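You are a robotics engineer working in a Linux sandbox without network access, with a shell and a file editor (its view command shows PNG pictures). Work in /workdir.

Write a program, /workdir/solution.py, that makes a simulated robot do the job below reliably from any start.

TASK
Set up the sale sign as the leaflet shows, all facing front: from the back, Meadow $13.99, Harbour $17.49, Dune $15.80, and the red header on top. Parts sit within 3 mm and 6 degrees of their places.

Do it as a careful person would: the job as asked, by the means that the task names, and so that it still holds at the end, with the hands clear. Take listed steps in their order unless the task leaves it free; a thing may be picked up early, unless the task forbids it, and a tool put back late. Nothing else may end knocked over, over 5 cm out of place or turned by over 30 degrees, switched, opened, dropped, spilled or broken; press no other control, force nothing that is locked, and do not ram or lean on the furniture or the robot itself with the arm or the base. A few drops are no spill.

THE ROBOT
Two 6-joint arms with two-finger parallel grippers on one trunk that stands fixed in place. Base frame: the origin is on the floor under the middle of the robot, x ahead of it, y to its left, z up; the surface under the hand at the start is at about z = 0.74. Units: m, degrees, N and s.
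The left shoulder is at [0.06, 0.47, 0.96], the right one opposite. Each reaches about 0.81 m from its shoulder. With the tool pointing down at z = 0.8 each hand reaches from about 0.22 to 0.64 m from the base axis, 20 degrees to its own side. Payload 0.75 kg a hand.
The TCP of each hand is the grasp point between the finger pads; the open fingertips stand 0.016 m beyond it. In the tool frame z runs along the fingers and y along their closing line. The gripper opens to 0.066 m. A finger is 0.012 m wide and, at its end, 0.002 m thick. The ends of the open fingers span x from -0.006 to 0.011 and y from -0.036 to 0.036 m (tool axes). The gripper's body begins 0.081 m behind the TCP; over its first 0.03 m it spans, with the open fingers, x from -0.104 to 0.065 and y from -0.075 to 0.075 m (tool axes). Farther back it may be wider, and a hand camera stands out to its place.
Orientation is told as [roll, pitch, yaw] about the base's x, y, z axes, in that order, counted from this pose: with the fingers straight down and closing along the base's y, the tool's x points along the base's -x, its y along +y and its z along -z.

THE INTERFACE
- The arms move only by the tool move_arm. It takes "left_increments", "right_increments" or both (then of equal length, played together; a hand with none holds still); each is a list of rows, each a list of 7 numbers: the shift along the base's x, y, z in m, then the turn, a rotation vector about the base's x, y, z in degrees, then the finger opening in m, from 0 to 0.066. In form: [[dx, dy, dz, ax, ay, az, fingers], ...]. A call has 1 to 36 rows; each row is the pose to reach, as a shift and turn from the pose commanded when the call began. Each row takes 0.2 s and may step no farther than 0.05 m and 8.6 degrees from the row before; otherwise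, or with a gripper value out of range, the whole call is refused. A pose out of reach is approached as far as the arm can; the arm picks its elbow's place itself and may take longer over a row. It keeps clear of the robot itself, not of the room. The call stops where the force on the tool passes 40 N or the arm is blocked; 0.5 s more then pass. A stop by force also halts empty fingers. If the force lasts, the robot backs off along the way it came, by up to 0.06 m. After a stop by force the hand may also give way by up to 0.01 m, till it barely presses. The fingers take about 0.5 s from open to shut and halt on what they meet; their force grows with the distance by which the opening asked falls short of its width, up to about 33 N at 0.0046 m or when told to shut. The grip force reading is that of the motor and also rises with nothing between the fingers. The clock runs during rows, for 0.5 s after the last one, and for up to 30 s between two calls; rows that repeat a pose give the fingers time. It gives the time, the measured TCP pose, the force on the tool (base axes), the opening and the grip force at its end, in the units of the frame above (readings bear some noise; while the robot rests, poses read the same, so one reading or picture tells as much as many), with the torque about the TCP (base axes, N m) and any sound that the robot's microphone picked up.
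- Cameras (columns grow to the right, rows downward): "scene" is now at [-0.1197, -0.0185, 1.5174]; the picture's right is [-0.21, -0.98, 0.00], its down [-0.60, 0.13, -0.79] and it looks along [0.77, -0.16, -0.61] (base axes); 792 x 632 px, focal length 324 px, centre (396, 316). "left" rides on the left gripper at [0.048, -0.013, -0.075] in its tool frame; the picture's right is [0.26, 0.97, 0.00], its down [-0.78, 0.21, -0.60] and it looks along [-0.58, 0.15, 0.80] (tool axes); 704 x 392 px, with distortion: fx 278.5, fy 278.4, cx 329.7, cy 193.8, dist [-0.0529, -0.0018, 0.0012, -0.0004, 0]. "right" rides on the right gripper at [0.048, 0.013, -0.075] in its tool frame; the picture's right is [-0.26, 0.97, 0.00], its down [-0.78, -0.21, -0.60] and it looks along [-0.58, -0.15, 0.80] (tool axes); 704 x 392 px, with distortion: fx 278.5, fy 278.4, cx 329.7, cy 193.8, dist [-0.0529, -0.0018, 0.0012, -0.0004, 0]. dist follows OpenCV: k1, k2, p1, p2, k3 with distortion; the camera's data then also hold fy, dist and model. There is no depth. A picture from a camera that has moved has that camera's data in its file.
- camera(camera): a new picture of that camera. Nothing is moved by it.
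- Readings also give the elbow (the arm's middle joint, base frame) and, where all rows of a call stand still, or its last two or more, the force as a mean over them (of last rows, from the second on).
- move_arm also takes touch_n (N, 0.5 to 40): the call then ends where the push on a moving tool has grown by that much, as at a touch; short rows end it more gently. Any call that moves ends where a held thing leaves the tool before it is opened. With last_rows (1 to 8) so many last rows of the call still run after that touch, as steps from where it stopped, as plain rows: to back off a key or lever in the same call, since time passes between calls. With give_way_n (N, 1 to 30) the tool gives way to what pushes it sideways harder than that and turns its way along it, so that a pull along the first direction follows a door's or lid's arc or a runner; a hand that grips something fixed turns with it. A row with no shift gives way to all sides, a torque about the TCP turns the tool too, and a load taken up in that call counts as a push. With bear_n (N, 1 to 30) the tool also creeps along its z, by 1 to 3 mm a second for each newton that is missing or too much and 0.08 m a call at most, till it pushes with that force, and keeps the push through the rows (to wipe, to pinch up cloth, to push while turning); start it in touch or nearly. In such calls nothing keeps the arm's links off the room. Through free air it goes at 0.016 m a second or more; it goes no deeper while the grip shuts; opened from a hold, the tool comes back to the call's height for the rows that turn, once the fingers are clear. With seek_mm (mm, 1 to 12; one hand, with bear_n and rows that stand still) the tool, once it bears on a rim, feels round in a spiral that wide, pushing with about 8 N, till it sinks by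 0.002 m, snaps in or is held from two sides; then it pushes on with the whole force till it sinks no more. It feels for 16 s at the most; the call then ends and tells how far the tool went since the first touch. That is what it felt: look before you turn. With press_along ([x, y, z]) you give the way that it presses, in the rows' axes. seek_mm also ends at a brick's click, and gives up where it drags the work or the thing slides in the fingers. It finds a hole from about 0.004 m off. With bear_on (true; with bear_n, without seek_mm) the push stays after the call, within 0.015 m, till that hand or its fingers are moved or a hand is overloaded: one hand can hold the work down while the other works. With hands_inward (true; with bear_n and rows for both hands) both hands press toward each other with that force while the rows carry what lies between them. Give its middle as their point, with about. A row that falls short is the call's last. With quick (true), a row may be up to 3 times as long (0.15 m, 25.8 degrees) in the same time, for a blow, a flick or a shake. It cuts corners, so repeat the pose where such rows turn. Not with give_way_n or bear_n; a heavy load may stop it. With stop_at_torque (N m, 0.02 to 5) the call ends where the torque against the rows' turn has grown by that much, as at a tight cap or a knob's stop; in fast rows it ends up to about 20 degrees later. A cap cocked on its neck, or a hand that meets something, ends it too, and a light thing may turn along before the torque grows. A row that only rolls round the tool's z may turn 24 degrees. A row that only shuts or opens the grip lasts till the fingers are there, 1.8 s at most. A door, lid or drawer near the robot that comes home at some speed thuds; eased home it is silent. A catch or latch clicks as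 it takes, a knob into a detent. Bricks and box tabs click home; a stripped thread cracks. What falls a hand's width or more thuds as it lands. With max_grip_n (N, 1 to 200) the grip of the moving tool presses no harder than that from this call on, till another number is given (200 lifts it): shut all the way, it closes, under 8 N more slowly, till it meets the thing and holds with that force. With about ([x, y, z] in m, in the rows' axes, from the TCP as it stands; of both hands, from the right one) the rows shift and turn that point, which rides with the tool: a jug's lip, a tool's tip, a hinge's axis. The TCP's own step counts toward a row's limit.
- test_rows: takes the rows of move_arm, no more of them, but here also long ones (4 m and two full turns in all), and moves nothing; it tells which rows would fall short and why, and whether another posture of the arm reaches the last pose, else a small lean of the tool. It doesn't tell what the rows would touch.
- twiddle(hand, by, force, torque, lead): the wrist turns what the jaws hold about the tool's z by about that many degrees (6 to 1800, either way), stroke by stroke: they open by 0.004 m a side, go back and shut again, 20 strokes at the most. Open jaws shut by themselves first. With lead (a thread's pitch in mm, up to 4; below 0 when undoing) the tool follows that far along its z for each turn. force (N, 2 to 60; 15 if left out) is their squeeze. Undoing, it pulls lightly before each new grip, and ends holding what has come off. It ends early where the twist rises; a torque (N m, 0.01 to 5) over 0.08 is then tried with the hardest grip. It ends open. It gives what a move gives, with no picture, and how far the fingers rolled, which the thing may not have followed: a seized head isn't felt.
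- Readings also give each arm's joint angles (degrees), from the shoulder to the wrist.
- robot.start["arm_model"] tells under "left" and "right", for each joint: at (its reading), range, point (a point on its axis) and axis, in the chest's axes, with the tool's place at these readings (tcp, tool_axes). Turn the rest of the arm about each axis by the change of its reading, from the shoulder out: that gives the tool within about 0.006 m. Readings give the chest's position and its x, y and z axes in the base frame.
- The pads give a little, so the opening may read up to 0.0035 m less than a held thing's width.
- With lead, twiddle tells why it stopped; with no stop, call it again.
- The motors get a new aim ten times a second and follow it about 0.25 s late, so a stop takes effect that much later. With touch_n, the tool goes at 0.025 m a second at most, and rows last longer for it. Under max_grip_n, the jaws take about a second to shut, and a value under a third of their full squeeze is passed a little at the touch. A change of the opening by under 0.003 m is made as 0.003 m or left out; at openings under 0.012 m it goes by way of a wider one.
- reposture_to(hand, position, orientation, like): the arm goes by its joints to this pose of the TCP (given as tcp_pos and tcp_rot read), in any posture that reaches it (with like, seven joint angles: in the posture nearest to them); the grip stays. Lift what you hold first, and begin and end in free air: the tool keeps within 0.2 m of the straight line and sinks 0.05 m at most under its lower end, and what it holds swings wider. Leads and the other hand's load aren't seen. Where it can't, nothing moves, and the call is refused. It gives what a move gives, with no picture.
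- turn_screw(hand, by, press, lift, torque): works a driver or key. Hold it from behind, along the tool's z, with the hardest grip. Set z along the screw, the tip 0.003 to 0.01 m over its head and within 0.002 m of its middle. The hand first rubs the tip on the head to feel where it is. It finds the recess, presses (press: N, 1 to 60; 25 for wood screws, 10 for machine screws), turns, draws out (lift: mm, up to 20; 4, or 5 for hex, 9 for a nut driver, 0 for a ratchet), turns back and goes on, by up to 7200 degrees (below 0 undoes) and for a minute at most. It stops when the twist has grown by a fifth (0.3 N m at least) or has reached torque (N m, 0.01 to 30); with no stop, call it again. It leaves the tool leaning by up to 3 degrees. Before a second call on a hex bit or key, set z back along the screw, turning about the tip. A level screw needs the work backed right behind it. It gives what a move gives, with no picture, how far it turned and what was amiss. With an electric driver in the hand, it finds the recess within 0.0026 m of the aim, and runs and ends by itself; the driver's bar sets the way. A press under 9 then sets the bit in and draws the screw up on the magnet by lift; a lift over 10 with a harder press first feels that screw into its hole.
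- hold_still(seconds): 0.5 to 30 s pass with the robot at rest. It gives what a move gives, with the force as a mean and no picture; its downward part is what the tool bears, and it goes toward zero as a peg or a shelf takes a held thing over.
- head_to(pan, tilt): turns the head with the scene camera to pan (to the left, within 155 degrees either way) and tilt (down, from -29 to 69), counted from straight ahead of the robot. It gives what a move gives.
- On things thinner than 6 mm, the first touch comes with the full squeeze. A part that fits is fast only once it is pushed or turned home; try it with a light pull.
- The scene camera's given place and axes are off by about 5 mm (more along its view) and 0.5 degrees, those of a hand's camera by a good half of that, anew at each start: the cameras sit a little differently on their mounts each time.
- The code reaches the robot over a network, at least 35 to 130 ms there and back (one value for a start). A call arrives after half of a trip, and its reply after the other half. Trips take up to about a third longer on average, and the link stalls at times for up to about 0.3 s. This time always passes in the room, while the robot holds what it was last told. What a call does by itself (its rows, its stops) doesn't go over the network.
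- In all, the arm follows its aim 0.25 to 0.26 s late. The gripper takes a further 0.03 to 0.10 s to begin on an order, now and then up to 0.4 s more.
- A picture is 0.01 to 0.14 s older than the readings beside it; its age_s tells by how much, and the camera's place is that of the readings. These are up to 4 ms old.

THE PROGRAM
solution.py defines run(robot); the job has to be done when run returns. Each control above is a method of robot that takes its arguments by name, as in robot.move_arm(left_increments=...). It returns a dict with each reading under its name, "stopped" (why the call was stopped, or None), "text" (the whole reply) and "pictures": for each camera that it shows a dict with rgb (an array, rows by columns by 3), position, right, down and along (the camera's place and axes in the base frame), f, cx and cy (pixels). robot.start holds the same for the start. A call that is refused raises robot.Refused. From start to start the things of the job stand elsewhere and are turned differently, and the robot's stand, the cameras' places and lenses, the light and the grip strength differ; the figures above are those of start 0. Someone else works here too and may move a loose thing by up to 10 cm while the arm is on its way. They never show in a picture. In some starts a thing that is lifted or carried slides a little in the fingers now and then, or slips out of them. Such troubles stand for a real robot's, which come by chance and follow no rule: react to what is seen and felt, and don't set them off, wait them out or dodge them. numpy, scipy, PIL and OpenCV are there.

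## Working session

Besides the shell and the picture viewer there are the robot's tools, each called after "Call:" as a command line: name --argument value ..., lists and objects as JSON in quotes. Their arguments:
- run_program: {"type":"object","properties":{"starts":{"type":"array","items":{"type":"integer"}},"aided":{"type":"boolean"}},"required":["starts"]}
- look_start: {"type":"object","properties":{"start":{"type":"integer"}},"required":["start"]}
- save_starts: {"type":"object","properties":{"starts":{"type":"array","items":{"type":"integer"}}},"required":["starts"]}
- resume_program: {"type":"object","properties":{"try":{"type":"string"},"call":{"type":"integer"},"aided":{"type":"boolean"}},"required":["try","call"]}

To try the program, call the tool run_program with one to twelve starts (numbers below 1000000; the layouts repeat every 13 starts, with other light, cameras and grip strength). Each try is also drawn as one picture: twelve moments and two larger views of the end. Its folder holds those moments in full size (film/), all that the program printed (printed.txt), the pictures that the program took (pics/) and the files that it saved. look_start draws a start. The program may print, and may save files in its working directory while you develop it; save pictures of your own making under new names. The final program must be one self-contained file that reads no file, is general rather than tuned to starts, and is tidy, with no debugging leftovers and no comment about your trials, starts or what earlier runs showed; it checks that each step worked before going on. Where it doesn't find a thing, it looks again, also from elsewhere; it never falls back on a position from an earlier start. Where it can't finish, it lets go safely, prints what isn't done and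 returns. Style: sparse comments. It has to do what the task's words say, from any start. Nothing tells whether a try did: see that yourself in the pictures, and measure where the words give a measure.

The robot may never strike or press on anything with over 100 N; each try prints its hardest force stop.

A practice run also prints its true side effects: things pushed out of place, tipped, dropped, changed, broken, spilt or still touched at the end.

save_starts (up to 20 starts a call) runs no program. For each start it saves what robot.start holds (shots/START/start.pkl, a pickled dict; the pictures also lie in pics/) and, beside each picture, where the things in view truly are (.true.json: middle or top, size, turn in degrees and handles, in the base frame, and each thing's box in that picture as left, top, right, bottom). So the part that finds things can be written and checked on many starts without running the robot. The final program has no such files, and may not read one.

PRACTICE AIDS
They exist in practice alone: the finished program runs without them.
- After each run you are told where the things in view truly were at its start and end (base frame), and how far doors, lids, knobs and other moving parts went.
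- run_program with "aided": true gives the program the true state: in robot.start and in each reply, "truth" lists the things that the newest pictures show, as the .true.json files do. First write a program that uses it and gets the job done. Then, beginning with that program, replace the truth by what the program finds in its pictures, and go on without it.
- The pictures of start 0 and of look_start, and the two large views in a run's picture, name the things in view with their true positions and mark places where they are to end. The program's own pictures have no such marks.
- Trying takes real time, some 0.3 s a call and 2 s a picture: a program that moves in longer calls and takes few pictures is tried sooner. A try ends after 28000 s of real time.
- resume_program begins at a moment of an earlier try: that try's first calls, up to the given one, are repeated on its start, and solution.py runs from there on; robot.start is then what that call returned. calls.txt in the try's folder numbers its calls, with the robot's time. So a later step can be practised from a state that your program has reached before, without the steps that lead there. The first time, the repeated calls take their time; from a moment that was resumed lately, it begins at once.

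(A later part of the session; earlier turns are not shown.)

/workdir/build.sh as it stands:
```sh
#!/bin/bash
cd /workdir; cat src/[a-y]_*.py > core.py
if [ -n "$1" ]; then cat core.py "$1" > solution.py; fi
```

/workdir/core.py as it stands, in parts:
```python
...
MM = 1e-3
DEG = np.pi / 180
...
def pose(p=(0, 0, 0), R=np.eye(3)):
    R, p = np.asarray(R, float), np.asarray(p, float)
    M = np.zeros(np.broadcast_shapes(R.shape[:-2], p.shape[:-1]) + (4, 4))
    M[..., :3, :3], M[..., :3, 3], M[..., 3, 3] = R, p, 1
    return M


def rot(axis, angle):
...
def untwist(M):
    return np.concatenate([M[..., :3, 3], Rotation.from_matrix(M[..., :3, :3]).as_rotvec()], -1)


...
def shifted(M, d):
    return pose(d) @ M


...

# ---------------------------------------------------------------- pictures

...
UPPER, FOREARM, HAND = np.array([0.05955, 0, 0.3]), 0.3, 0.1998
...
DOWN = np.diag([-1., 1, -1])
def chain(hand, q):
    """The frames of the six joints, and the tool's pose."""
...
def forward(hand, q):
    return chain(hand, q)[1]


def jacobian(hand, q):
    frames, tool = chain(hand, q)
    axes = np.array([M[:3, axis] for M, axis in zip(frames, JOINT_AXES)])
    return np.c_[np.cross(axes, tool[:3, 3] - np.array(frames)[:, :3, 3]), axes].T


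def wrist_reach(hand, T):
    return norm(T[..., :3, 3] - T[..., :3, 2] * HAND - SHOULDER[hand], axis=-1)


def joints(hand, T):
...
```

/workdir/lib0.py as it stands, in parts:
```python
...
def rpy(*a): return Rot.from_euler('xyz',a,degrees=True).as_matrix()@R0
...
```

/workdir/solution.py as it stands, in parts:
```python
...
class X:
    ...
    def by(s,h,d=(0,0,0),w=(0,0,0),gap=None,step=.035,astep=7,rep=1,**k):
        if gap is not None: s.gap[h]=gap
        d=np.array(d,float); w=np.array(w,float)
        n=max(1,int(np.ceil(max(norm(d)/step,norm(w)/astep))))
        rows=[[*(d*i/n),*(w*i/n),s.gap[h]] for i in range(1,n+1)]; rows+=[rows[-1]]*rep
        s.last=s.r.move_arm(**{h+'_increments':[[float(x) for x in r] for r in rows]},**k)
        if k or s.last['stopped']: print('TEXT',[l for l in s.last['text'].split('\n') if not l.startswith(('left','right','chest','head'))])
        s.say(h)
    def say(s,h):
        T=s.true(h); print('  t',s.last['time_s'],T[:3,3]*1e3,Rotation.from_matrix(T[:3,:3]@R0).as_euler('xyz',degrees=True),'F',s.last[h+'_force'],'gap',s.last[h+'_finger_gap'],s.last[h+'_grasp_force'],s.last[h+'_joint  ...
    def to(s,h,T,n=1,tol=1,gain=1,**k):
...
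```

```bash
cd /workdir; cat > t_fr.py <<'EOF'
from core import *
import pickle
from lib0 import rpy
np.set_printoptions(precision=2,suppress=True,linewidth=220)
D=[]
for s in (0,1,7):
  L=pickle.load(open(f'runs/008_start{s}/fr.pkl','rb'))
  for h in ('right','left'):
    prev=None
    for hh,tag,C,r in L:
        if hh!=h or C is None: continue
        T=pose(r[h+'_tcp_pos'],rpy(*r[h+'_tcp_rot'])); q=joints(h,T); qc=joints(h,C)
        ja=np.radians(np.delete(r[h+'_joint angles'],2)); ja[2]-=np.pi/2
        if h=='left': ja*=[-1,1,1,-1,1,-1]
        tau=jacobian(h,q).T@np.r_[r[h+'_force'],r[h+'_moment']]
        if prev is not None: D.append(dict(s=s,h=h,tag=tag,q=q,ja=ja,qc=qc,tau=tau,dq=q-prev[0],dc=qc-prev[1],e0=prev[0]-prev[1],mean=r.get(h+'_mean force'),F=r[h+'_force']))
        prev=(q,qc)
pickle.dump(D,open('frD.pkl','wb'))
def feats(q):
    a=q[:,1]; b=a+q[:,2]; c=b+q[:,4]
    return np.c_[np.sin(a),np.cos(a),np.cos(b),np.sin(b),np.cos(c),np.sin(c)]
if __name__=='__main__':
  print('ik vs joint reading',np.std([d['q']-d['ja'] for d in D],0)/DEG,np.mean([d['q']-d['ja'] for d in D],0)/DEG)
  for s in (0,1,7):
   for h in ('right','left'):
    A=[d for d in D if d['s']==s and d['h']==h]; q=np.array([d['ja'] for d in A]); e=(q-np.array([d['qc'] for d in A]))/DEG; tau=np.array([d['tau'] for d in A]); dq=np.array([d['dq'] for d in A])/DEG
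    print(s,h)
    for j in range(6):
        X=np.c_[e[:,j],np.ones(len(e)),feats(q)[:,[0,2,4]]]
        c=np.linalg.lstsq(X,tau[:,j],rcond=None)[0]; r=tau[:,j]-X@c
        p=dq[:,j]>.25; m=dq[:,j]<-.25
        print('  j',j,'kp %.1f'%(c[0]/DEG),c[1:],'res %.3f'%r.std(),'| e+ %.2f±%.2f e- %.2f±%.2f'%(e[p,j].mean(),e[p,j].std(),e[m,j].mean(),e[m,j].std()),'| tau+ %.2f±%.2f tau- %.2f±%.2f'%(tau[p,j].mean(),tau[p,j].std(),tau[m,j].mean(),tau[m,j].std()))
EOF
python3 t_fr.py
```

```text
ik vs joint reading [0.03 0.04 0.07 0.07 0.07 0.1 ] [ 0.   -0.02  0.03 -0.01 -0.04  0.01]
0 right
  j 0 kp 67.0 [ 1.12 -0.22 -1.14  0.03] res 0.608 | e+ -0.14±0.09 e- 0.19±0.12 | tau+ -0.15±0.53 tau- 0.16±0.70
  j 1 kp 14.7 [-6.64 -2.16  7.95  2.26] res 1.259 | e+ 0.36±0.28 e- 2.50±0.73 | tau+ 0.25±1.52 tau- 0.95±1.32
  j 2 kp 202.5 [-0.73  1.89 -0.78 -0.9 ] res 2.182 | e+ -0.06±0.32 e- 0.69±0.37 | tau+ -1.65±2.30 tau- 2.61±1.72
  j 3 kp 15.1 [-1.27 -0.45  1.48  0.48] res 0.175 | e+ -0.06±0.23 e- 0.27±0.23 | tau+ -0.01±0.20 tau- 0.08±0.21
  j 4 kp 65.1 [-0.04  1.03 -0.75  0.31] res 1.938 | e+ 0.03±0.25 e- 0.29±0.25 | tau+ 0.29±2.16 tau- 0.15±1.71
  j 5 kp -0.6 [ 0.15  0.05 -0.18 -0.01] res 0.043 | e+ -0.19±0.24 e- 0.07±0.28 | tau+ 0.00±0.05 tau- 0.02±0.05
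0 left
  j 0 kp 41.5 [-0.    0.26 -0.22 -0.06] res 0.420 | e+ -0.17±0.09 e- 0.13±0.10 | tau+ -0.30±0.44 tau- 0.04±0.35
  j 1 kp 12.4 [-6.63 -1.38  7.73  1.29] res 1.121 | e+ 0.31±0.14 e- 2.26±0.62 | tau+ -0.08±1.37 tau- 0.62±1.30
  j 2 kp 319.2 [ 2.83  1.15 -5.41 -1.69] res 1.433 | e+ 0.01±0.22 e- 0.72±0.27 | tau+ -2.51±1.15 tau- 2.67±1.17
  j 3 kp 9.3 [ 0.9  -0.06 -0.93 -0.06] res 0.140 | e+ -0.19±0.20 e- 0.08±0.16 | tau+ -0.02±0.15 tau- 0.04±0.14
  j 4 kp 17.9 [ 1.15  2.49 -3.02  0.31] res 1.695 | e+ -0.10±0.21 e- 0.30±0.26 | tau+ -0.47±1.89 tau- -0.37±1.69
  j 5 kp 2.2 [-0.21 -0.05  0.24  0.04] res 0.036 | e+ -0.01±0.20 e- 0.17±0.19 | tau+ -0.01±0.04 tau- 0.01±0.04
1 right
  j 0 kp 46.1 [ 0.33 -0.23 -0.19 -0.01] res 0.590 | e+ -0.14±0.13 e- 0.11±0.11 | tau+ -0.11±0.52 tau- 0.16±0.61
  j 1 kp 20.5 [-4.74 -2.17  5.7   1.97] res 1.154 | e+ 0.27±0.33 e- 2.49±0.69 | tau+ -0.01±1.33 tau- 0.91±1.21
  j 2 kp 101.4 [-4.   -0.75  3.78  1.93] res 2.087 | e+ 0.09±0.38 e- 0.45±0.75 | tau+ -1.69±1.31 tau- 2.19±1.66
  j 3 kp 4.8 [-0.65 -0.21  0.75  0.27] res 0.159 | e+ 0.01±0.24 e- 0.19±0.22 | tau+ -0.02±0.15 tau- 0.04±0.18
  j 4 kp -9.1 [ 0.22  0.71 -0.81  0.59] res 1.767 | e+ -0.01±0.27 e- 0.20±0.44 | tau+ -0.03±2.03 tau- 0.11±1.38
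  j 5 kp 0.2 [ 0.13  0.04 -0.16  0.01] res 0.048 | e+ -0.14±0.40 e- -0.05±0.27 | tau+ 0.01±0.05 tau- 0.01±0.04
1 left
  j 0 kp 36.0 [ 0.09  0.76 -0.62 -0.12] res 0.387 | e+ -0.15±0.13 e- 0.16±0.10 | tau+ -0.30±0.35 tau- -0.02±0.46
  j 1 kp 13.6 [-6.28 -1.29  7.37  0.5 ] res 1.033 | e+ 0.46±0.20 e- 2.23±0.70 | tau+ -0.07±1.28 tau- 0.68±1.02
  j 2 kp 210.9 [ 0.46  3.32 -3.11 -0.34] res 1.693 | e+ -0.09±0.36 e- 0.47±0.27 | tau+ -2.12±1.34 tau- 2.10±1.49
  j 3 kp 10.0 [ 0.8   0.07 -0.91  0.  ] res 0.149 | e+ -0.23±0.21 e- 0.04±0.16 | tau+ -0.06±0.16 tau- 0.02±0.12
  j 4 kp -22.1 [ 1.21  2.66 -2.94  0.11] res 1.492 | e+ 0.06±0.26 e- 0.35±0.27 | tau+ -0.27±1.45 tau- -0.40±1.59
  j 5 kp 3.5 [-0.21 -0.03  0.22  0.03] res 0.042 | e+ -0.03±0.21 e- 0.17±0.22 | tau+ -0.02±0.04 tau- 0.02±0.04
7 right
  j 0 kp 36.2 [ 0.51 -0.49 -0.24 -0.13] res 0.576 | e+ -0.11±0.09 e- 0.11±0.11 | tau+ -0.02±0.49 tau- 0.05±0.68
  j 1 kp 21.2 [-5.05 -1.51  6.06  1.5 ] res 1.308 | e+ 0.39±0.39 e- 2.30±0.72 | tau+ 0.11±1.46 tau- 1.10±1.27
  j 2 kp 196.0 [ 0.97  0.92 -1.94 -1.42] res 1.993 | e+ -0.03±0.43 e- 0.69±0.39 | tau+ -1.82±1.68 tau- 2.73±1.31
  j 3 kp 5.6 [-1.43 -0.48  1.72  0.39] res 0.183 | e+ -0.02±0.22 e- 0.16±0.23 | tau+ -0.01±0.19 tau- 0.05±0.22
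  j 4 kp 18.8 [-0.18  1.19 -0.39  0.18] res 1.915 | e+ -0.05±0.21 e- 0.32±0.28 | tau+ -0.12±2.10 tau- 0.10±1.63
  j 5 kp 1.5 [ 0.01  0.03 -0.03  0.02] res 0.035 | e+ -0.17±0.26 e- -0.04±0.25 | tau+ 0.00±0.04 tau- 0.00±0.04
7 left
  j 0 kp 36.1 [-0.09  0.21 -0.11  0.21] res 0.398 | e+ -0.19±0.13 e- 0.12±0.10 | tau+ -0.23±0.38 tau- 0.10±0.41
  j 1 kp 18.8 [-7.64 -1.39  8.76  1.16] res 1.215 | e+ 0.35±0.19 e- 2.15±0.63 | tau+ -0.12±1.48 tau- 0.51±1.22
  j 2 kp 222.2 [ 6.73  2.42 -9.87 -1.02] res 1.905 | e+ -0.03±0.36 e- 0.78±0.34 | tau+ -2.43±1.29 tau- 2.52±0.95
  j 3 kp 3.2 [ 0.78 -0.02 -0.85  0.04] res 0.177 | e+ -0.15±0.23 e- 0.10±0.20 | tau+ -0.05±0.21 tau- 0.05±0.15
  j 4 kp 4.5 [ 0.12  2.43 -1.69  0.24] res 1.611 | e+ -0.10±0.21 e- 0.33±0.27 | tau+ -0.25±1.69 tau- -0.38±1.56
  j 5 kp 2.2 [-0.12 -0.01  0.12 -0.  ] res 0.035 | e+ -0.05±0.22 e- 0.11±0.19 | tau+ -0.02±0.03 tau- 0.01±0.04
```

```bash
cd /workdir; cat > t_fr2.py <<'EOF'
from core import *
import pickle
np.set_printoptions(precision=2,suppress=True,linewidth=220)
D=pickle.load(open('frD.pkl','rb'))
D=[d for d in D if wrist_reach(d['h'],forward(d['h'],d['qc']))<.6]
def lever(h,q):
    fr,T=chain(h,q); sh=fr[1][:3,3]; u=rot(2,q[0])[:,0]
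    return [(fr[2][:3,3]-sh)@u,(fr[3][:3,3]-fr[2][:3,3])@u,(T[:3,3]-fr[3][:3,3])@u,T[:3,0]@u*.1]
F=np.array([lever(d['h'],d['ja']) for d in D]); e=np.array([d['ja']-d['qc'] for d in D])/DEG; dq=np.array([d['dq'] for d in D])/DEG; dc=np.array([d['dc'] for d in D])/DEG; e0=np.array([d['e0'] for d in D])/DEG
tag=np.array([d['tag'] for d in D]); grp=np.array([f"{d['s']}{d['h'][0]}" for d in D])
for j in range(6):
  for sg in (1,-1):
    m=(dq[:,j]*sg>.2)&(tag!='still'); X=np.c_[np.ones(len(F)),F[:,{1:slice(0,3),2:slice(1,3)}.get(j,slice(2,3))]]
    c=np.linalg.lstsq(X[m],e[m,j],rcond=None)[0]; r=e[:,j]-X@c
    print(j,sg,m.sum(),c,'res %.2f'%r[m].std(),' '.join('%s %.2f±%.2f'%(t,r[m&(tag==t)].mean(),r[m&(tag==t)].std()) for t in('big','mid','small')),'|',' '.join('%s %.2f'%(g,r[m&(grp==g)].mean()) for g in np.unique(grp)))
print('still',np.abs(dq[tag=='still']).mean(0),np.abs(dq[tag=='still']).max(0))
im=np.full((900,1500,3),255,np.uint8)
for j in range(6):
    ox,oy=250+500*(j%3),225+450*(j//3); S=80 if j==1 else 150
    cv2.line(im,(ox-240,oy),(ox+240,oy),(200,)*3); cv2.line(im,(ox,oy-220),(ox,oy+220),(200,)*3)
    for k in range(-3,4): cv2.line(im,(ox+k*80,oy-3),(ox+k*80,oy+3),(0,0,0)); cv2.line(im,(ox-3,oy+k*S//2),(ox+3,oy+k*S//2),(0,0,0))
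    for i in range(len(D)):
        x=e0[i,j]-dc[i,j]-(1.3 if j==1 else 0); y=e[i,j]-(1.3 if j==1 else 0)
        cv2.circle(im,(int(ox+np.clip(x,-3,3)*80),int(oy-y*S)),2,{'big':(0,0,0),'mid':(255,0,0),'small':(0,0,255),'still':(0,160,0)}[tag[i]],-1)
cv2.imwrite('v/a.png',im)
EOF
python3 t_fr2.py
```

```text
0 1 257 [-0.17  0.34] res 0.11 big -0.00±0.21 mid -0.02±0.10 small 0.01±0.08 | 0l -0.01 0r 0.00 1l 0.00 1r 0.01 7l -0.03 7r 0.03
0 -1 210 [ 0.14 -0.08] res 0.11 big -0.01±0.18 mid 0.01±0.10 small -0.00±0.09 | 0l -0.00 0r 0.05 1l 0.03 1r -0.02 7l -0.03 7r -0.02
1 1 180 [-0.66  2.08  1.94  0.52] res 0.23 big -0.02±0.29 mid 0.01±0.29 small 0.00±0.16 | 0l -0.04 0r 0.01 1l 0.09 1r -0.08 7l 0.01 7r 0.03
1 -1 216 [-0.6   4.72  7.33  1.32] res 0.48 big -0.57±0.94 mid 0.11±0.30 small 0.10±0.16 | 0l -0.02 0r 0.08 1l -0.03 1r 0.07 7l -0.08 7r -0.04
2 1 233 [-0.91  3.02  1.79] res 0.34 big 0.04±0.35 mid -0.04±0.42 small 0.01±0.28 | 0l 0.04 0r -0.06 1l -0.05 1r 0.08 7l 0.01 7r -0.00
2 -1 188 [ 1.28 -2.23 -0.58] res 0.46 big 0.14±0.59 mid 0.01±0.54 small -0.05±0.34 | 0l 0.11 0r 0.05 1l -0.17 1r -0.17 7l 0.15 7r 0.08
3 1 234 [-0.21  2.16] res 0.22 big -0.05±0.26 mid -0.01±0.22 small 0.02±0.21 | 0l -0.05 0r 0.01 1l -0.10 1r 0.10 7l -0.00 7r 0.05
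3 -1 221 [0.09 1.07] res 0.22 big 0.06±0.27 mid 0.01±0.22 small -0.02±0.20 | 0l -0.06 0r 0.12 1l -0.09 1r 0.03 7l -0.05 7r 0.02
4 1 204 [-0.07  1.01] res 0.24 big -0.02±0.30 mid -0.05±0.24 small 0.04±0.22 | 0l -0.06 0r 0.04 1l 0.11 1r 0.00 7l -0.06 7r -0.03
4 -1 240 [0.23 1.25] res 0.30 big -0.13±0.40 mid 0.10±0.30 small -0.02±0.24 | 0l 0.02 0r -0.02 1l 0.05 1r -0.12 7l 0.07 7r -0.00
5 1 248 [-0.04 -1.11] res 0.26 big -0.05±0.35 mid -0.03±0.28 small 0.03±0.22 | 0l 0.05 0r -0.07 1l 0.04 1r -0.01 7l 0.03 7r -0.06
5 -1 219 [ 0.13 -1.21] res 0.25 big -0.02±0.38 mid 0.02±0.23 small -0.01±0.22 | 0l 0.09 0r 0.01 1l 0.09 1r -0.12 7l 0.03 7r -0.08
still [0.03 0.04 0.08 0.07 0.07 0.08] [0.14 0.1  0.19 0.41 0.27 0.51]
```

View /workdir/v/a.png

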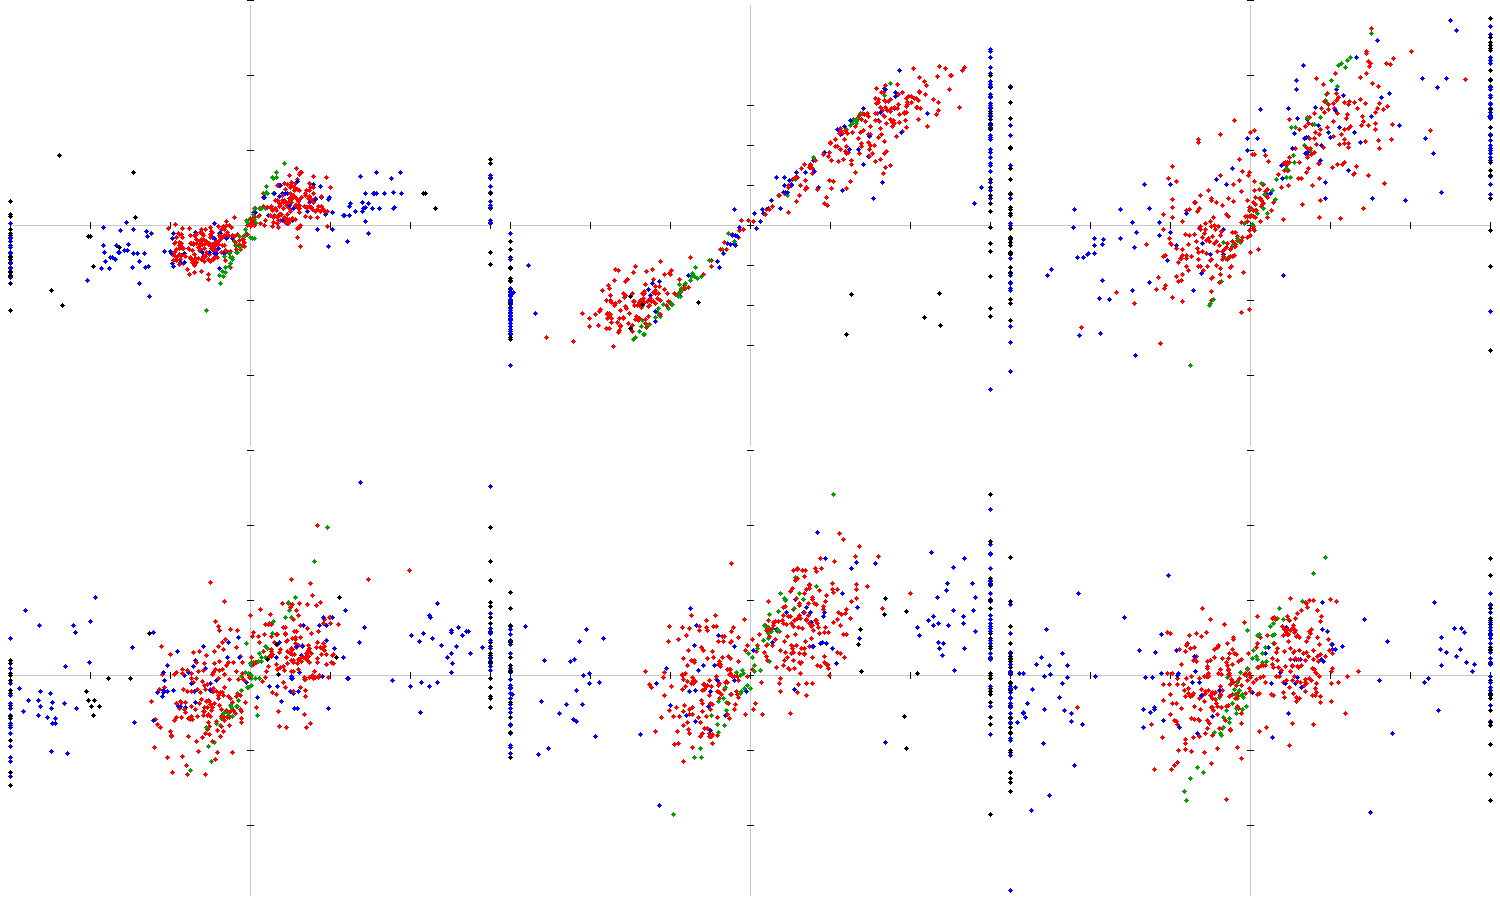

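```bash
cd /workdir; cat > t_fr3.py <<'EOF'
from core import *
import pickle
from scipy.optimize import least_squares
np.set_printoptions(precision=2,suppress=True,linewidth=220)
D=pickle.load(open('frD.pkl','rb'))
D=[d for d in D if wrist_reach(d['h'],forward(d['h'],d['qc']))<.595 and d['tag']!='big']
def lever(h,q):
    fr,T=chain(h,q); sh=fr[1][:3,3]; u=rot(2,q[0])[:,0]
    return [(fr[2][:3,3]-sh)@u,(fr[3][:3,3]-fr[2][:3,3])@u,(T[:3,3]-fr[3][:3,3])@u]
F=np.array([lever(d['h'],d['q']) for d in D]); e=np.array([d['q']-d['qc'] for d in D])/DEG; dq=np.array([d['dq'] for d in D])/DEG; dc=np.array([d['dc'] for d in D])/DEG; e0=np.array([d['e0'] for d in D])/DEG
tag=np.array([d['tag'] for d in D]); R=[]
for j in range(6):
    X=np.c_[np.ones(len(F)),F[:,{1:slice(0,3),2:slice(1,3)}.get(j,slice(2,3))]]; n=X.shape[1]
    def f(c): return np.clip(e0[:,j]-dc[:,j],X@c[:n],X@c[n:])-e[:,j]
    c=np.zeros(2*n); c[0]=[-.15,.3,0,-.1,-.1,-.1][j]; c[n]=[.15,2.4,.7,.2,.3,.1][j]
    o=least_squares(f,c,loss='soft_l1',f_scale=.2); R.append(o.fun); print(j,o.x,[ (t,o.fun[tag==t].std().round(2)) for t in('mid','small','still')])
R=np.array(R).T; m=tag=='small'; print(np.corrcoef(R[m].T))
i=np.where(m)[0]; print('lag1',[np.corrcoef(R[i,j],R[i-1,j])[0,1].round(2) for j in range(6)])
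C=[]
for d,r in zip(D,R):
    J=jacobian(d['h'],d['q']); C.append(np.r_[rot(2,-d['q'][0])@(J[:3]@r*DEG)*1e3,rot(2,-d['q'][0])@J[3:]@r])
C=np.array(C)
for t in('mid','small'): print(t,C[tag==t].std(0),np.percentile(np.abs(C[tag==t]),95,axis=0))
print('lag1',[np.corrcoef(C[i,j],C[i-1,j])[0,1].round(2) for j in range(6)])
for k in range(40,64): print(tag[k],dc[k],e[k],R[k],C[k][:3],(D[k]['q'][[1,2,4]]/DEG).round(1))
EOF
python3 t_fr3.py
```

```text
0 [-0.17  0.27  0.15  0.05] [('mid', np.float64(0.1)), ('small', np.float64(0.08)), ('still', np.float64(0.1))]
1 [-0.12  2.27 -0.21 -0.49  0.42  4.99  3.93  0.9 ] [('mid', np.float64(0.21)), ('small', np.float64(0.14)), ('still', np.float64(0.15))]
2 [-0.64  1.69  1.76 -0.12  2.82  1.77] [('mid', np.float64(0.4)), ('small', np.float64(0.24)), ('still', np.float64(0.32))]
3 [-0.22  1.39  0.13  0.54] [('mid', np.float64(0.23)), ('small', np.float64(0.19)), ('still', np.float64(0.21))]
4 [-0.14  0.4   0.27  1.15] [('mid', np.float64(0.29)), ('small', np.float64(0.23)), ('still', np.float64(0.23))]
5 [-0.11 -0.21  0.13  0.04] [('mid', np.float64(0.26)), ('small', np.float64(0.21)), ('still', np.float64(0.27))]
[[ 1.    0.17 -0.06 -0.46  0.04  0.59]
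 [ 0.17  1.   -0.6  -0.02  0.38  0.11]
 [-0.06 -0.6   1.   -0.03 -0.63  0.06]
 [-0.46 -0.02 -0.03  1.   -0.   -0.65]
 [ 0.04  0.38 -0.63 -0.    1.   -0.03]
 [ 0.59  0.11  0.06 -0.65 -0.03  1.  ]]
lag1 [np.float64(0.25), np.float64(0.37), np.float64(0.34), np.float64(0.1), np.float64(0.16), np.float64(0.11)]
mid [1.07 0.76 1.7  0.14 0.23 0.13] [2.11 1.4  3.09 0.26 0.51 0.23]
small [0.77 0.67 1.16 0.14 0.2  0.13] [1.55 1.35 2.45 0.3  0.43 0.25]
lag1 [np.float64(0.26), np.float64(0.41), np.float64(0.3), np.float64(0.19), np.float64(0.07), np.float64(0.04)]
still [0. 0. 0. 0. 0. 0.] [-0.18  0.6   0.54  0.1   0.18 -0.08] [ 0.02  0.    0.02  0.05  0.05 -0.04] [-0.23  0.38 -0.18] [ 38.3 -23.6  59.4]
mid [ 1.5 -2.5  2.  -2.5 -2.5  2.5] [-0.26  2.78  0.08  0.25  0.15 -0.27] [ 0.11 -0.01 -0.12 -0.09  0.19  0.15] [0.03 0.74 0.74] [ 37.9 -22.   56.9]
small [ 0.5  -0.21  0.77 -0.21 -0.46  0.2 ] [-0.27  2.77  0.19  0.13 -0.14 -0.02] [ 0.12 -0.01 -0.23  0.03  0.48 -0.1 ] [-0.38  1.11  1.06] [ 37.7 -21.2  56.1]
small [ 0.6  -0.29  0.19 -0.13 -0.22  0.23] [-0.12  2.78  0.12  0.07  0.1   0.14] [-0.03 -0.03 -0.12  0.09 -0.02 -0.27] [ 0.64 -0.05  0.99] [ 37.4 -21.   56.1]
mid [-1.1   5.5  -4.96  0.34  5.68 -0.44] [ 0.16  0.26  1.15  0.23 -0.55  0.01] [-0.01  0.08 -0.37 -0.39  0.43  0.12] [ 0.24 -1.37  1.27] [ 40.4 -25.   61.2]
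small [ 0.77  0.66 -0.57 -0.69  0.76  0.12] [-0.09  0.31  0.8   0.26  0.   -0.1 ] [-0.07  0.03 -0.02 -0.11 -0.13 -0.01] [ 0.46 -0.96 -0.06] [ 41.1 -25.9  62.5]
small [ 0.18  0.35 -0.17 -0.52  0.28  0.29] [-0.16  0.4   0.75  0.54 -0.01 -0.21] [-0.   -0.06  0.02 -0.38 -0.12  0.08] [ 0.48 -1.13  0.79] [ 41.6 -26.1  62.8]
mid [-0.95 -6.01  4.74  1.21 -1.04 -0.4 ] [ 0.31  2.56  0.18 -0.28  0.17  0.18] [-0.16  0.19 -0.25  0.12  0.15 -0.05] [ 0.35 -1.22 -0.55] [ 37.7 -21.9  61.9]
small [ 0.56 -0.52  0.12 -0.4   0.58  0.21] [-0.23  2.59  0.32  0.08 -0.42  0.15] [ 0.07  0.15 -0.26  0.04  0.29 -0.18] [ 0.1   0.73 -0.22] [ 37.2 -21.7  61.9]
small [ 0.37 -0.11  0.16 -0.25  0.39  0.42] [-0.06  2.7   0.11 -0.02  0.04  0.21] [-0.1   0.01  0.05  0.17 -0.17 -0.33] [ 0.21 -0.37 -0.36] [ 37.2 -21.7  62.7]
still [0. 0. 0. 0. 0. 0.] [ 0.27  0.67  0.13 -0.33  0.37  0.19] [-0.11 -0.03  0.08  0.18 -0.04 -0.06] [-0.2  -0.63 -0.16] [ 44.7 -30.9  61.1]
mid [-1.5 -2.5  2.  -2.5  2.5 -2.5] [ 0.25  3.28 -0.8   0.25  0.3   0.27] [-0.1  -0.41  0.72 -0.1  -0.43 -0.14] [-1.26 -1.32  0.34] [ 44.8 -29.9  63.6]
small [-0.54 -0.53  0.12 -0.67  0.65 -0.74] [ 0.22  3.06 -0.27  0.35 -0.27 -0.  ] [-0.07 -0.21  0.19 -0.2   0.14  0.13] [-1.04 -1.35  0.95] [ 44.1 -29.2  63.7]
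small [-0.57 -0.59  0.21 -0.12  0.15 -0.78] [ 0.3   3.12 -0.37  0.15  0.28  0.32] [-0.14 -0.27  0.3   0.   -0.41 -0.19] [ 0.44 -1.41  1.32] [ 43.6 -29.1  64.4]
mid [ 1.11  6.12 -0.34  5.78 -5.8   1.52] [-0.18  0.38  0.64 -0.22  0.54 -0.14] [ 0.02  0.01 -0.68  0.06 -0.22  0.02] [4.16 0.39 3.96] [ 46.9 -28.4  58.8]
small [-0.63  0.15  0.22  0.29 -0.49 -0.49] [ 0.17  0.44  0.31 -0.32  0.54  0.13] [-0.02 -0.06  0.12  0.16 -0.22  0.  ] [0.29 0.25 0.1 ] [ 47.2 -28.5  58.3]
small [-0.45  0.4   0.5   0.78 -0.42 -0.69] [ 0.09  0.29 -0.04 -0.01  0.43 -0.17] [ 0.06  0.09 -0.03 -0.15 -0.11  0.3 ] [ 0.3   0.19 -0.73] [ 47.4 -28.4  57.8]
mid [ 4.08 -5.54 -0.72 -6.07  5.91  6.18] [-0.13  2.88  0.65  0.13  0.19 -0.04] [-0.03 -0.04  0.03  0.02 -0.32 -0.08] [ 1.01 -0.22  0.4 ] [ 44.4 -28.4  63.5]
small [ 0.53 -0.28  0.38 -0.76  0.55  0.51] [-0.13  2.86  0.03  0.15  0.1  -0.03] [-0.03 -0.01  0.24  0.   -0.22 -0.09] [-0.37 -0.28 -1.13] [ 44.1 -28.7  63.9]
small [ 0.15 -0.14  0.25 -0.2   0.79  0.1 ] [-0.05  2.84  0.03  0.02  0.09  0.07] [-0.11  0.   -0.12  0.13 -0.22 -0.19] [ 1.28 -0.65  0.73] [ 44.  -28.4  64.7]
still [0. 0. 0. 0. 0. 0.] [0.08 1.69 0.05 0.2  0.17 0.22] [-0.02  0.05 -0.12 -0.02  0.08 -0.36] [ 0.48 -0.38  0.33] [ 3.8 40.1 34.3]
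mid [-1.5 -2.5  2.   2.5 -2.5  2.5] [ 0.33  1.71 -0.02 -0.23  0.34  0.22] [-0.17 -0.02 -0.09  0.13  0.03 -0.35] [ 0.12 -1.08  0.5 ] [ 1.3 42.1 32. ]
small [-0.29 -0.3   0.68  0.62 -0.19  0.66] [ 0.27  1.7  -0.   -0.15  0.15  0.22] [-0.12 -0.02 -0.11  0.04  0.22 -0.36] [-0.   -1.29  0.76] [ 1.  42.8 31.6]
small [-0.68 -0.22  0.54  0.24 -0.27  0.45] [ 0.29  1.76 -0.08 -0.38  0.27  0.39] [-0.14 -0.09 -0.03  0.27  0.1  -0.52] [-0.43 -0.89  0.48] [ 0.9 43.2 31.4]
```

```bash
cd /workdir; cat >> src/c_kin.py <<'EOF'


def dead_band(q):
    """Where each joint rests against its aim after it has turned forwards, and backwards."""
    upper = UPPER[0] * np.cos(q[1]) + UPPER[2] * np.sin(q[1])
    fore = FOREARM * np.cos(q[1] + q[2])
    hand = HAND * (np.cos(q[1] + q[2]) * np.cos(q[4]) - np.sin(q[1] + q[2]) * np.sin(q[4]) * np.cos(q[3]))
    forwards = [-0.15, -0.15 + 2.27 * upper - 0.4 * hand, -0.64 + 1.7 * fore + 1.76 * hand, -0.15, -0.14 + 0.4 * hand, -0.12]
    backwards = [0.15, 0.42 + 5 * upper + 3.93 * fore + 0.9 * hand, -0.12 + 2.82 * fore + 1.77 * hand, 0.15, 0.27 + 1.15 * hand, 0.12]
    return np.array(forwards) * DEG, np.array(backwards) * DEG


def between(A, B, step=0.03, angle=6 * DEG, least=1):
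    """Poses along the straight line from A to B, without A."""
    shift, spin = B[:3, 3] - A[:3, 3], Rotation.from_matrix(B[:3, :3] @ A[:3, :3].T).as_rotvec()
    n = max(least, int(np.ceil(max(norm(shift) / step, norm(spin) / angle))))
    t = np.arange(1, n + 1)[:, None] / n
    return pose(A[:3, 3] + t * shift, Rotation.from_rotvec(t * spin).as_matrix() @ A[:3, :3])
EOF
cat > exp_lib.py <<'EOF'
import pickle
np.set_printoptions(precision=2,suppress=True,linewidth=200)
def rpy(*a): return Rotation.from_euler('xyz',a,degrees=True).as_matrix()@DOWN
class X:
    def __init__(s,robot):
        s.r=robot; s.last=robot.start; s.log=[]; s.moves=[]; s.gap={'left':.066,'right':.066}; s.aim={}
    def read(s,h): return pose(s.last[h+'_tcp_pos'],rpy(*s.last[h+'_tcp_rot']))
    def sync(s,h,T):
        s.last=s.r.reposture_to(hand=h,position=list(T[:3,3]),orientation=list(Rotation.from_matrix(T[:3,:3]@DOWN).as_euler('xyz',degrees=True))); s.aim[h]=T
    def follow(s,h,Ts,gap=None,**k):
        if gap is not None: s.gap[h]=gap
        q=joints(h,s.read(h)); lag=q-joints(h,s.aim[h]); aims=[]; A=s.aim[h]; q00=q; lag00=lag
        for i,qn in enumerate(joints(h,np.array(Ts))):
            lo,hi=dead_band(qn); d=qn-q; want=np.where(d>0,lo,hi)
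            if i==0 and len(Ts)<3: want=np.where(d>0,np.minimum(lo,lag),np.maximum(hi,lag))
            new=lag+(want-lag)*np.minimum(np.abs(d)/(.12*DEG),1)
            if abs(new[1]-lag[1])>.8*DEG:
                aims+=list(between(A,forward(h,q-lag-.85*(new-lag)),.045,8*DEG)); A=aims[-1]
            aims+=list(between(A,forward(h,qn-new),.048,8.4*DEG)); A=aims[-1]; q,lag=qn,new
        aims.append(A)
        while aims:
            part,aims=aims[:36],aims[36:]; C=s.aim[h]
            rows=[[*map(float,T[:3,3]-C[:3,3]),*map(float,Rotation.from_matrix(T[:3,:3]@C[:3,:3].T).as_rotvec(degrees=True)),s.gap[h]] for T in part]
            s.last=s.r.move_arm(**{h+'_increments':rows},**k); s.aim[h]=part[-1]
            if s.last['stopped']: print('STOP',s.last['stopped']); break
        T=s.read(h); s.moves.append((h,Ts[-1],s.aim[h],T,q00,lag00))
        print('  t',s.last['time_s'],T[:3,3]*1e3,'err',(T[:3,3]-Ts[-1][:3,3])*1e3,untwist(T@inv(Ts[-1]))[3:]/DEG,'F',s.last[h+'_force'],'gap',s.last[h+'_finger_gap'],s.last[h+'_grasp_force'])
    def to(s,h,T,n=1,tol=1,step=.03,**k):
        for i in range(n):
            if i and norm(T[:3,3]-s.read(h)[:3,3])<tol*MM: break
            s.follow(h,between(s.read(h),T,step),**k)
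    def grip(s,h,gap):
        s.gap[h]=gap; s.last=s.r.move_arm(**{h+'_increments':[[0,0,0,0,0,0,gap]]}); print('grip',s.last[h+'_finger_gap'],s.last[h+'_grasp_force'])
    def shot(s,c,tag=''):
        r=s.r.camera(camera=c); p=r['pictures'][c]
        s.log.append(dict(cam=c,tag=tag,pic=p,read={k:v for k,v in s.last.items() if k not in('pictures','text')},truth=r.get('truth')))
        return r
    def see(s,c,name,near=None):
        r=s.shot(c,name)
        for t in r.get('truth') or []:
            if name in t['name']: print('   TRUTH',t['name'],t['centre'],t['yaw'],t['tilt'])
    def save(s): pickle.dump(s.log,open('log.pkl','wb')); pickle.dump(s.moves,open('moves.pkl','wb'))
EOF
cat > e3.py <<'EOF'
def run(robot):
    b=X(robot); things=robot.start['truth']; rng=np.random.default_rng(0)
    park={h:pose((.3,.42*s,1.),rpy(0,0,0)) for h,s in(('left',1),('right',-1))}
    for h in park: b.sync(h,park[h])
    b.shot('scene','park')
    for h in park: b.shot(h,'park')
    def view(h,p,yaw,tilt,tag,up=.0):
        while True:
            T=pose(p,rpy(0,tilt,yaw))@pose((0,0,-.0155))
            if wrist_reach(h,T)<.59 and wrist_reach(h,shifted(T,(0,0,up)))<.595: break
            tilt-=2
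            if tilt<-56: return
        b.follow(h,[*between(b.read(h),shifted(T,(0,0,up))),*between(shifted(T,(0,0,up)),T)]); b.shot(h,tag)
    for h,s in(('left',1),('right',-1)):
        for x,y in ((.35,.3),(.5,.3),(.5,.12),(.35,.1),(.36,-.05),(.45,0),(.55,.05)):
            y=y*s-(.1 if s<0 else 0); az=np.arctan2(y-.47*s,x-.06)/DEG
            view(h,(x,y,.9),az*.5,-5,'high')
        for t in sorted(things,key=lambda t:t['centre'][0]):
            x,y,z=t['centre']
            if (y>-.1)!=(s>0) or 'header' in t['name']: continue
            az=np.arctan2(y-.47*s,x-.06)/DEG; yaw=t['yaw']+90
            view(h,(x+.004,y,.80),yaw,0,t['name'],.03)
            view(h,(x-.008,y,.80),np.clip(az,yaw-25,yaw+25),-30,t['name'],.02)
            if 'dune' in t['name']:
                for a in (-100,100): view(h,(x,y,.82),a,-15,'around',.08); b.to(h,pose((x,y,.92),rpy(0,0,0)))
        b.to(h,shifted(b.read(h),(-.03,0,.08)))
        for x,y,z,yaw,tilt in ((.47,-.05,.86,0,-10),(.5,-.1,.84,0,-20),(.55,-.12,.85,0,-25),(.6,-.12,.86,0,-30)) if s<0 else ((.42,-.03,.86,-45,-10),(.47,-.04,.85,-55,-20),(.53,.0,.86,-60,-20)):
            view(h,(x,y,z),yaw,tilt,'stand')
        if s<0:
            x,y,z=[t for t in things if 'header' in t['name']][0]['centre']
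            view(h,(x-.12,y,.88),0,-25,'header'); view(h,(x-.04,y,.86),0,-25,'header');  view(h,(x-.03,y-.04,.87),50,-20,'header')
        b.to(h,park[h])
    b.save()
EOF
./build.sh; cat core.py exp_lib.py e3.py > solution.py
```

```text
(no output)
```

Call:
run_program --starts '[0,1]' --aided true

```text
start 0: the program ran to its end; ended at 173 s after 121 calls; force stops 0; side effects: none; picture: runs/009_start0/film.png
truly, at the start (base frame, m): dune style block middle [0.421, -0.331, 0.754], turned -61.0 degrees; harbour style block middle [0.571, -0.4, 0.754], turned -98.0 degrees; meadow style block middle [0.61, -0.319, 0.754], turned -92.0 degrees; number one cube middle [0.551, 0.14, 0.754], turned -109.0 degrees; number five cube middle [0.698, 0.146, 0.754], turned -67.0 degrees; number eight cube middle [0.639, 0.069, 0.754], turned -117.0 degrees; number zero cube middle [0.504, -0.292, 0.754], turned -84.0 degrees; number one cube middle [0.497, -0.465, 0.754], turned -65.0 degrees; number seven cube middle [0.545, 0.08, 0.754], turned -82.0 degrees; number four cube middle [0.638, 0.156, 0.754], turned -106.0 degrees; number nine cube middle [0.387, 0.057, 0.754], turned -120.0 degrees; number one cube middle [0.415, 0.232, 0.754], turned -61.0 degrees; number three cube middle [0.615, 0.297, 0.754], turned -89.0 degrees; number nine cube middle [0.48, 0.074, 0.754], turned -124.0 degrees; number nine cube middle [0.545, 0.296, 0.754], turned -120.0 degrees; sale header middle [0.677, -0.386, 0.781], turned -95.0 degrees
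truly, at the end (base frame, m): dune style block middle [0.421, -0.331, 0.754], turned -61.0 degrees; harbour style block middle [0.571, -0.4, 0.754], turned -98.0 degrees; meadow style block middle [0.61, -0.319, 0.754], turned -92.0 degrees; number one cube middle [0.551, 0.14, 0.754], turned -109.0 degrees; number five cube middle [0.698, 0.146, 0.754], turned -67.0 degrees; number eight cube middle [0.639, 0.069, 0.754], turned -117.0 degrees; number zero cube middle [0.504, -0.292, 0.754], turned -84.0 degrees; number one cube middle [0.497, -0.465, 0.754], turned -65.0 degrees; number seven cube middle [0.545, 0.08, 0.754], turned -82.0 degrees; number four cube middle [0.638, 0.156, 0.754], turned -106.0 degrees; number nine cube middle [0.387, 0.057, 0.754], turned -120.0 degrees; number one cube middle [0.415, 0.232, 0.754], turned -61.0 degrees; number three cube middle [0.615, 0.297, 0.754], turned -89.0 degrees; number nine cube middle [0.48, 0.074, 0.754], turned -124.0 degrees; number nine cube middle [0.545, 0.296, 0.754], turned -120.0 degrees; sale header middle [0.677, -0.386, 0.781], turned -95.0 degrees
  t 105.6 [ 424.2 -332.3  815.6] err [-0.8 -1.3  0.1] [ 0.09  0.05 -0.  ] F [3.2, 1.0, 3.0] gap 0.0659 0.0
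  t 108.3 [ 405.2 -332.8  814.4] err [-0.57  0.98  0.98] [0.08 0.03 0.09] F [2.4, 1.8, 4.9] gap 0.0659 0.0
  t 114.5 [ 423.6 -328.1  833.9] err [ 1.9  -1.05 -1.07] [ 0.31  0.04 -0.13] F [1.9, 1.7, 3.2] gap 0.0659 0.0
  t 119.0 [ 419.3 -331.2  919.3] err [-1.7 -0.2 -0.7] [0.2 0.2 0.1] F [-1.5, -0.4, -6.4] gap 0.0659 0.1
  t 124.2 [ 420.9 -335.5  834.3] err [-0.8  -0.55 -0.67] [-0.07 -0.21 -0.25] F [2.7, 0.8, 3.9] gap 0.0659 0.1
  t 129.2 [ 419.4 -331.4  918.6] err [-1.6 -0.4 -1.4] [-0.2 -0.  -0. ] F [-8.4, -3.4, -1.2] gap 0.0659 0.1
  t 131.6 [ 500.5 -465.   815. ] err [-0.5  0.  -0.5] [ 0.04 -0.09 -0.1 ] F [3.5, -0.1, 3.9] gap 0.0659 0.0
  t 134.5 [ 482.4 -464.7  815.2] err [1.15 0.39 1.78] [-0.08 -0.3   0.09] F [2.8, -0.3, 3.4] gap 0.0659 0.1
  t 137.1 [ 505.3 -293.2  813.9] err [-2.7 -1.2 -1.6] [ 0.08  0.21 -0.1 ] F [-2.4, -0.7, 3.4] gap 0.0659 0.1
  t 139.8 [ 489.7 -295.7  814. ] err [ 0.89 -0.82  0.58] [ 0.07 -0.4   0.1 ] F [2.1, 1.0, 3.7] gap 0.0659 0.1
  t 142.7 [ 574.2 -399.   815.3] err [-0.8  1.  -0.2] [ 0.01  0.1  -0.1 ] F [0.2, 1.1, 3.5] gap 0.0659 0.0
  t 145.4 [ 556.  -401.1  814.4] err [ 0.68 -0.05  0.98] [ 0.1  -0.09 -0.05] F [3.5, 1.7, 3.9] gap 0.0659 0.0
  t 147.9 [ 614.1 -318.2  816.6] err [0.1 0.8 1.1] [ 0.19 -0.31  0.2 ] F [4.5, 1.2, 3.7] gap 0.0659 0.0
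  t 150.7 [ 596.  -320.5  814.3] err [1.47 0.55 0.88] [ 0.02 -0.41 -0.  ] F [3.3, 0.4, 3.8] gap 0.0659 0.1
  t 152.4 [ 567.6 -321.9  893.4] err [ 1.6 -1.4 -0.9] [-0.11  0.07 -0.05] F [11.5, 2.6, -4.1] gap 0.0659 0.0
  t 155.6 [466.1 -50.1 874.6] err [-1.21 -0.1  -0.66] [-0.1   0.1   0.18] F [-12.6, -14.3, -1.6] gap 0.0659 0.0
  t 157.5 [494.1 -99.8 854.9] err [-0.6   0.2   0.33] [ 0.09  0.1  -0.07] F [11.9, 12.0, -2.1] gap 0.0659 0.1
  t 159.3 [ 543.6 -119.6  864.6] err [0.15 0.4  0.55] [ 0.09 -0.1  -0.06] F [-11.9, -9.5, 0.7] gap 0.0659 0.2
  t 160.8 [ 592.3 -121.1  875.1] err [ 0.05 -1.1   1.68] [0.17 0.2  0.1 ] F [-13.5, -11.8, -1.0] gap 0.0659 0.0
  t 163.9 [ 549.9 -385.6  893.8] err [-0.55  0.4  -0.25] [ 0.27 -0.2   0.03] F [10.9, 2.1, -1.4] gap 0.0659 0.0
  t 165.8 [ 629.4 -385.6  874.4] err [-1.05  0.4   0.35] [ 0.09 -0.   -0.06] F [-13.4, -2.1, 0.5] gap 0.0659 0.0
  t 168.8 [ 643.  -430.3  884. ] err [-0.59 -0.24 -0.57] [-0.   0.   0.1] F [-16.1, 1.0, -0.8] gap 0.0659 0.1
  t 172.5 [ 301.2 -420.5 1000.3] err [ 1.2 -0.5  0.3] [ 0.  -0.3 -0. ] F [8.0, 0.6, 2.2] gap 0.0659 0.0

start 1: the program ran to its end; ended at 172 s after 121 calls; force stops 0; side effects: none; picture: runs/009_start1/film.png
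truly, at the start (base frame, m): dune style block middle [0.434, -0.341, 0.754], turned -97.0 degrees; harbour style block middle [0.577, -0.417, 0.754], turned -101.0 degrees; meadow style block middle [0.597, -0.342, 0.754], turned -91.0 degrees; number one cube middle [0.659, 0.16, 0.754], turned -103.0 degrees; number five cube middle [0.675, 0.096, 0.754], turned -70.0 degrees; number eight cube middle [0.609, 0.051, 0.754], turned -92.0 degrees; number zero cube middle [0.545, -0.273, 0.754], turned -66.0 degrees; number one cube middle [0.353, -0.384, 0.754], turned -104.0 degrees; number seven cube middle [0.415, -0.033, 0.754], turned -97.0 degrees; number four cube middle [0.562, 0.144, 0.754], turned -96.0 degrees; number nine cube middle [0.426, 0.025, 0.754], turned -125.0 degrees; number one cube middle [0.444, 0.267, 0.754], turned -126.0 degrees; number three cube middle [0.601, 0.254, 0.754], turned -126.0 degrees; number nine cube middle [0.425, 0.177, 0.754], turned -62.0 degrees; number nine cube middle [0.664, 0.307, 0.754], turned -97.0 degrees; sale header middle [0.696, -0.377, 0.781], turned -58.0 degrees
truly, at the end (base frame, m): dune style block middle [0.434, -0.341, 0.754], turned -97.0 degrees; harbour style block middle [0.577, -0.417, 0.754], turned -101.0 degrees; meadow style block middle [0.597, -0.342, 0.754], turned -91.0 degrees; number one cube middle [0.659, 0.16, 0.754], turned -103.0 degrees; number five cube middle [0.675, 0.096, 0.754], turned -70.0 degrees; number eight cube middle [0.609, 0.051, 0.754], turned -92.0 degrees; number zero cube middle [0.545, -0.273, 0.754], turned -66.0 degrees; number one cube middle [0.353, -0.384, 0.754], turned -104.0 degrees; number seven cube middle [0.415, -0.033, 0.754], turned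 -97.0 degrees; number four cube middle [0.562, 0.144, 0.754], turned -96.0 degrees; number nine cube middle [0.426, 0.025, 0.754], turned -125.0 degrees; number one cube middle [0.444, 0.267, 0.754], turned -126.0 degrees; number three cube middle [0.601, 0.254, 0.754], turned -126.0 degrees; number nine cube middle [0.425, 0.177, 0.754], turned -62.0 degrees; number nine cube middle [0.664, 0.307, 0.754], turned -97.0 degrees; sale header middle [0.696, -0.377, 0.781], turned -58.0 degrees
4.0 [ 354.8 -384.7  816. ] err [-2.2 -0.7  0.5] [ 0.24  0.15 -0.  ] F [1.2, 0.6, 4.6] gap 0.0659 0.0
  t 106.9 [ 337.9 -386.2  830.1] err [ 0.51 -0.72 16.68] [ 0.24  0.15 -0.45] F [0.6, -0.7, 0.7] gap 0.0659 0.0
  t 109.9 [ 435.4 -342.9  834.4] err [-2.6 -1.9 18.9] [ 0.  0. -0.] F [1.8, 1.3, 3.5] gap 0.0659 0.0
  t 112.8 [ 418.2 -344.3  829.6] err [-0.43 -0.91 16.18] [ 0.25  0.08 -0.25] F [0.5, 1.2, 3.7] gap 0.0659 0.0
  t 118.8 [ 435.2 -339.8  853.8] err [ 0.5  -2.75 18.83] [-0.08  0.11 -0.03] F [1.1, 1.7, 3.9] gap 0.0659 0.0
  t 123.3 [ 435.1 -342.4  936.8] err [ 1.1 -1.4 16.8] [-0.1 -0.1 -0.2] F [0.3, 0.5, -5.5] gap 0.0659 0.1
  t 128.5 [ 434.1 -348.3  850. ] err [-0.6  -3.35 15.03] [-0.1  -0.02 -0.2 ] F [1.8, 0.3, 3.8] gap 0.0659 0.1
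  t 133.2 [ 433.2 -341.5  937.8] err [-0.8 -0.5 17.8] [-0.1 -0.   0.1] F [-8.3, -3.2, -1.5] gap 0.0659 0.1
  t 135.8 [ 549.  -272.7  833.7] err [ 0.   0.3 18.2] [ 0.3  -0.19  0.  ] F [3.1, 0.8, 3.5] gap 0.0659 0.1
  t 138.3 [ 529.2 -276.8  829.1] err [-0.62 -0.88 15.68] [0.01 0.22 0.04] F [-0.5, -0.9, 4.1] gap 0.0659 0.0
  t 141.4 [ 581.  -419.5  832.6] err [ 0.  -2.5 17.1] [ 0.04 -0.31 -0.1 ] F [2.6, 0.2, 2.4] gap 0.0659 0.1
  t 144.1 [ 561.4 -420.3  830.6] err [ 0.11 -2.51 17.18] [ 0.19 -0.18 -0.15] F [-3.0, -0.2, 2.2] gap 0.0659 0.1
  t 146.8 [ 602.7 -339.   833. ] err [ 1.7  3.  17.5] [ 0.3 -0.2  0.2] F [2.7, 1.0, 2.8] gap 0.0659 0.1
  t 149.6 [ 581.8 -346.4  832.4] err [ 0.34 -2.6  18.98] [ 0.26 -0.35 -0.11] F [2.8, 0.3, 3.3] gap 0.0659 0.1
  t 151.2 [ 554.2 -347.6  930.5] err [ 2.4 -1.2 18.1] [ 0.11 -0.08 -0.15] F [10.4, 1.5, -2.3] gap 0.0659 0.1
  t 154.7 [466.9 -50.6 891.3] err [-0.41 -0.6  16.04] [ 0.2  -0.1   0.33] F [-11.3, -12.6, -1.2] gap 0.0659 0.1
  t 156.6 [491.9 -98.5 870.8] err [-2.8   1.5  16.23] [0.19 0.1  0.27] F [10.5, 11.5, -1.3] gap 0.0659 0.1
  t 158.3 [ 544.6 -119.4  881.3] err [ 1.15  0.6  17.25] [ 0.27 -0.   -0.17] F [-10.5, -8.6, -0.3] gap 0.0659 0.1
  t 159.9 [ 592.1 -118.2  893.3] err [-0.15  1.8  19.88] [ 0.35 -0.1   0.1 ] F [-12.4, -9.8, -1.4] gap 0.0659 0.1
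  t 163.1 [ 572.4 -375.9  912.2] err [ 2.95  1.1  18.15] [ 0.09 -0.3  -0.06] F [11.6, 3.3, -1.0] gap 0.0659 0.0
  t 165.0 [ 649.8 -376.2  891.7] err [ 0.35  0.8  17.65] [ 0.18 -0.3  -0.02] F [-12.3, -1.7, -0.7] gap 0.0659 0.0
  t 168.1 [ 663.5 -421.7  902.1] err [ 0.91 -0.64 17.53] [ 0.02 -0.14 -0.03] F [-17.4, 0.4, -2.2] gap 0.0659 0.0
  t 171.8 [ 299.6 -420.8 1019.2] err [-0.4 -0.8 19.2] [0.1 0.  0. ] F [7.8, 0.1, 2.2] gap 0.0659 0.0
```

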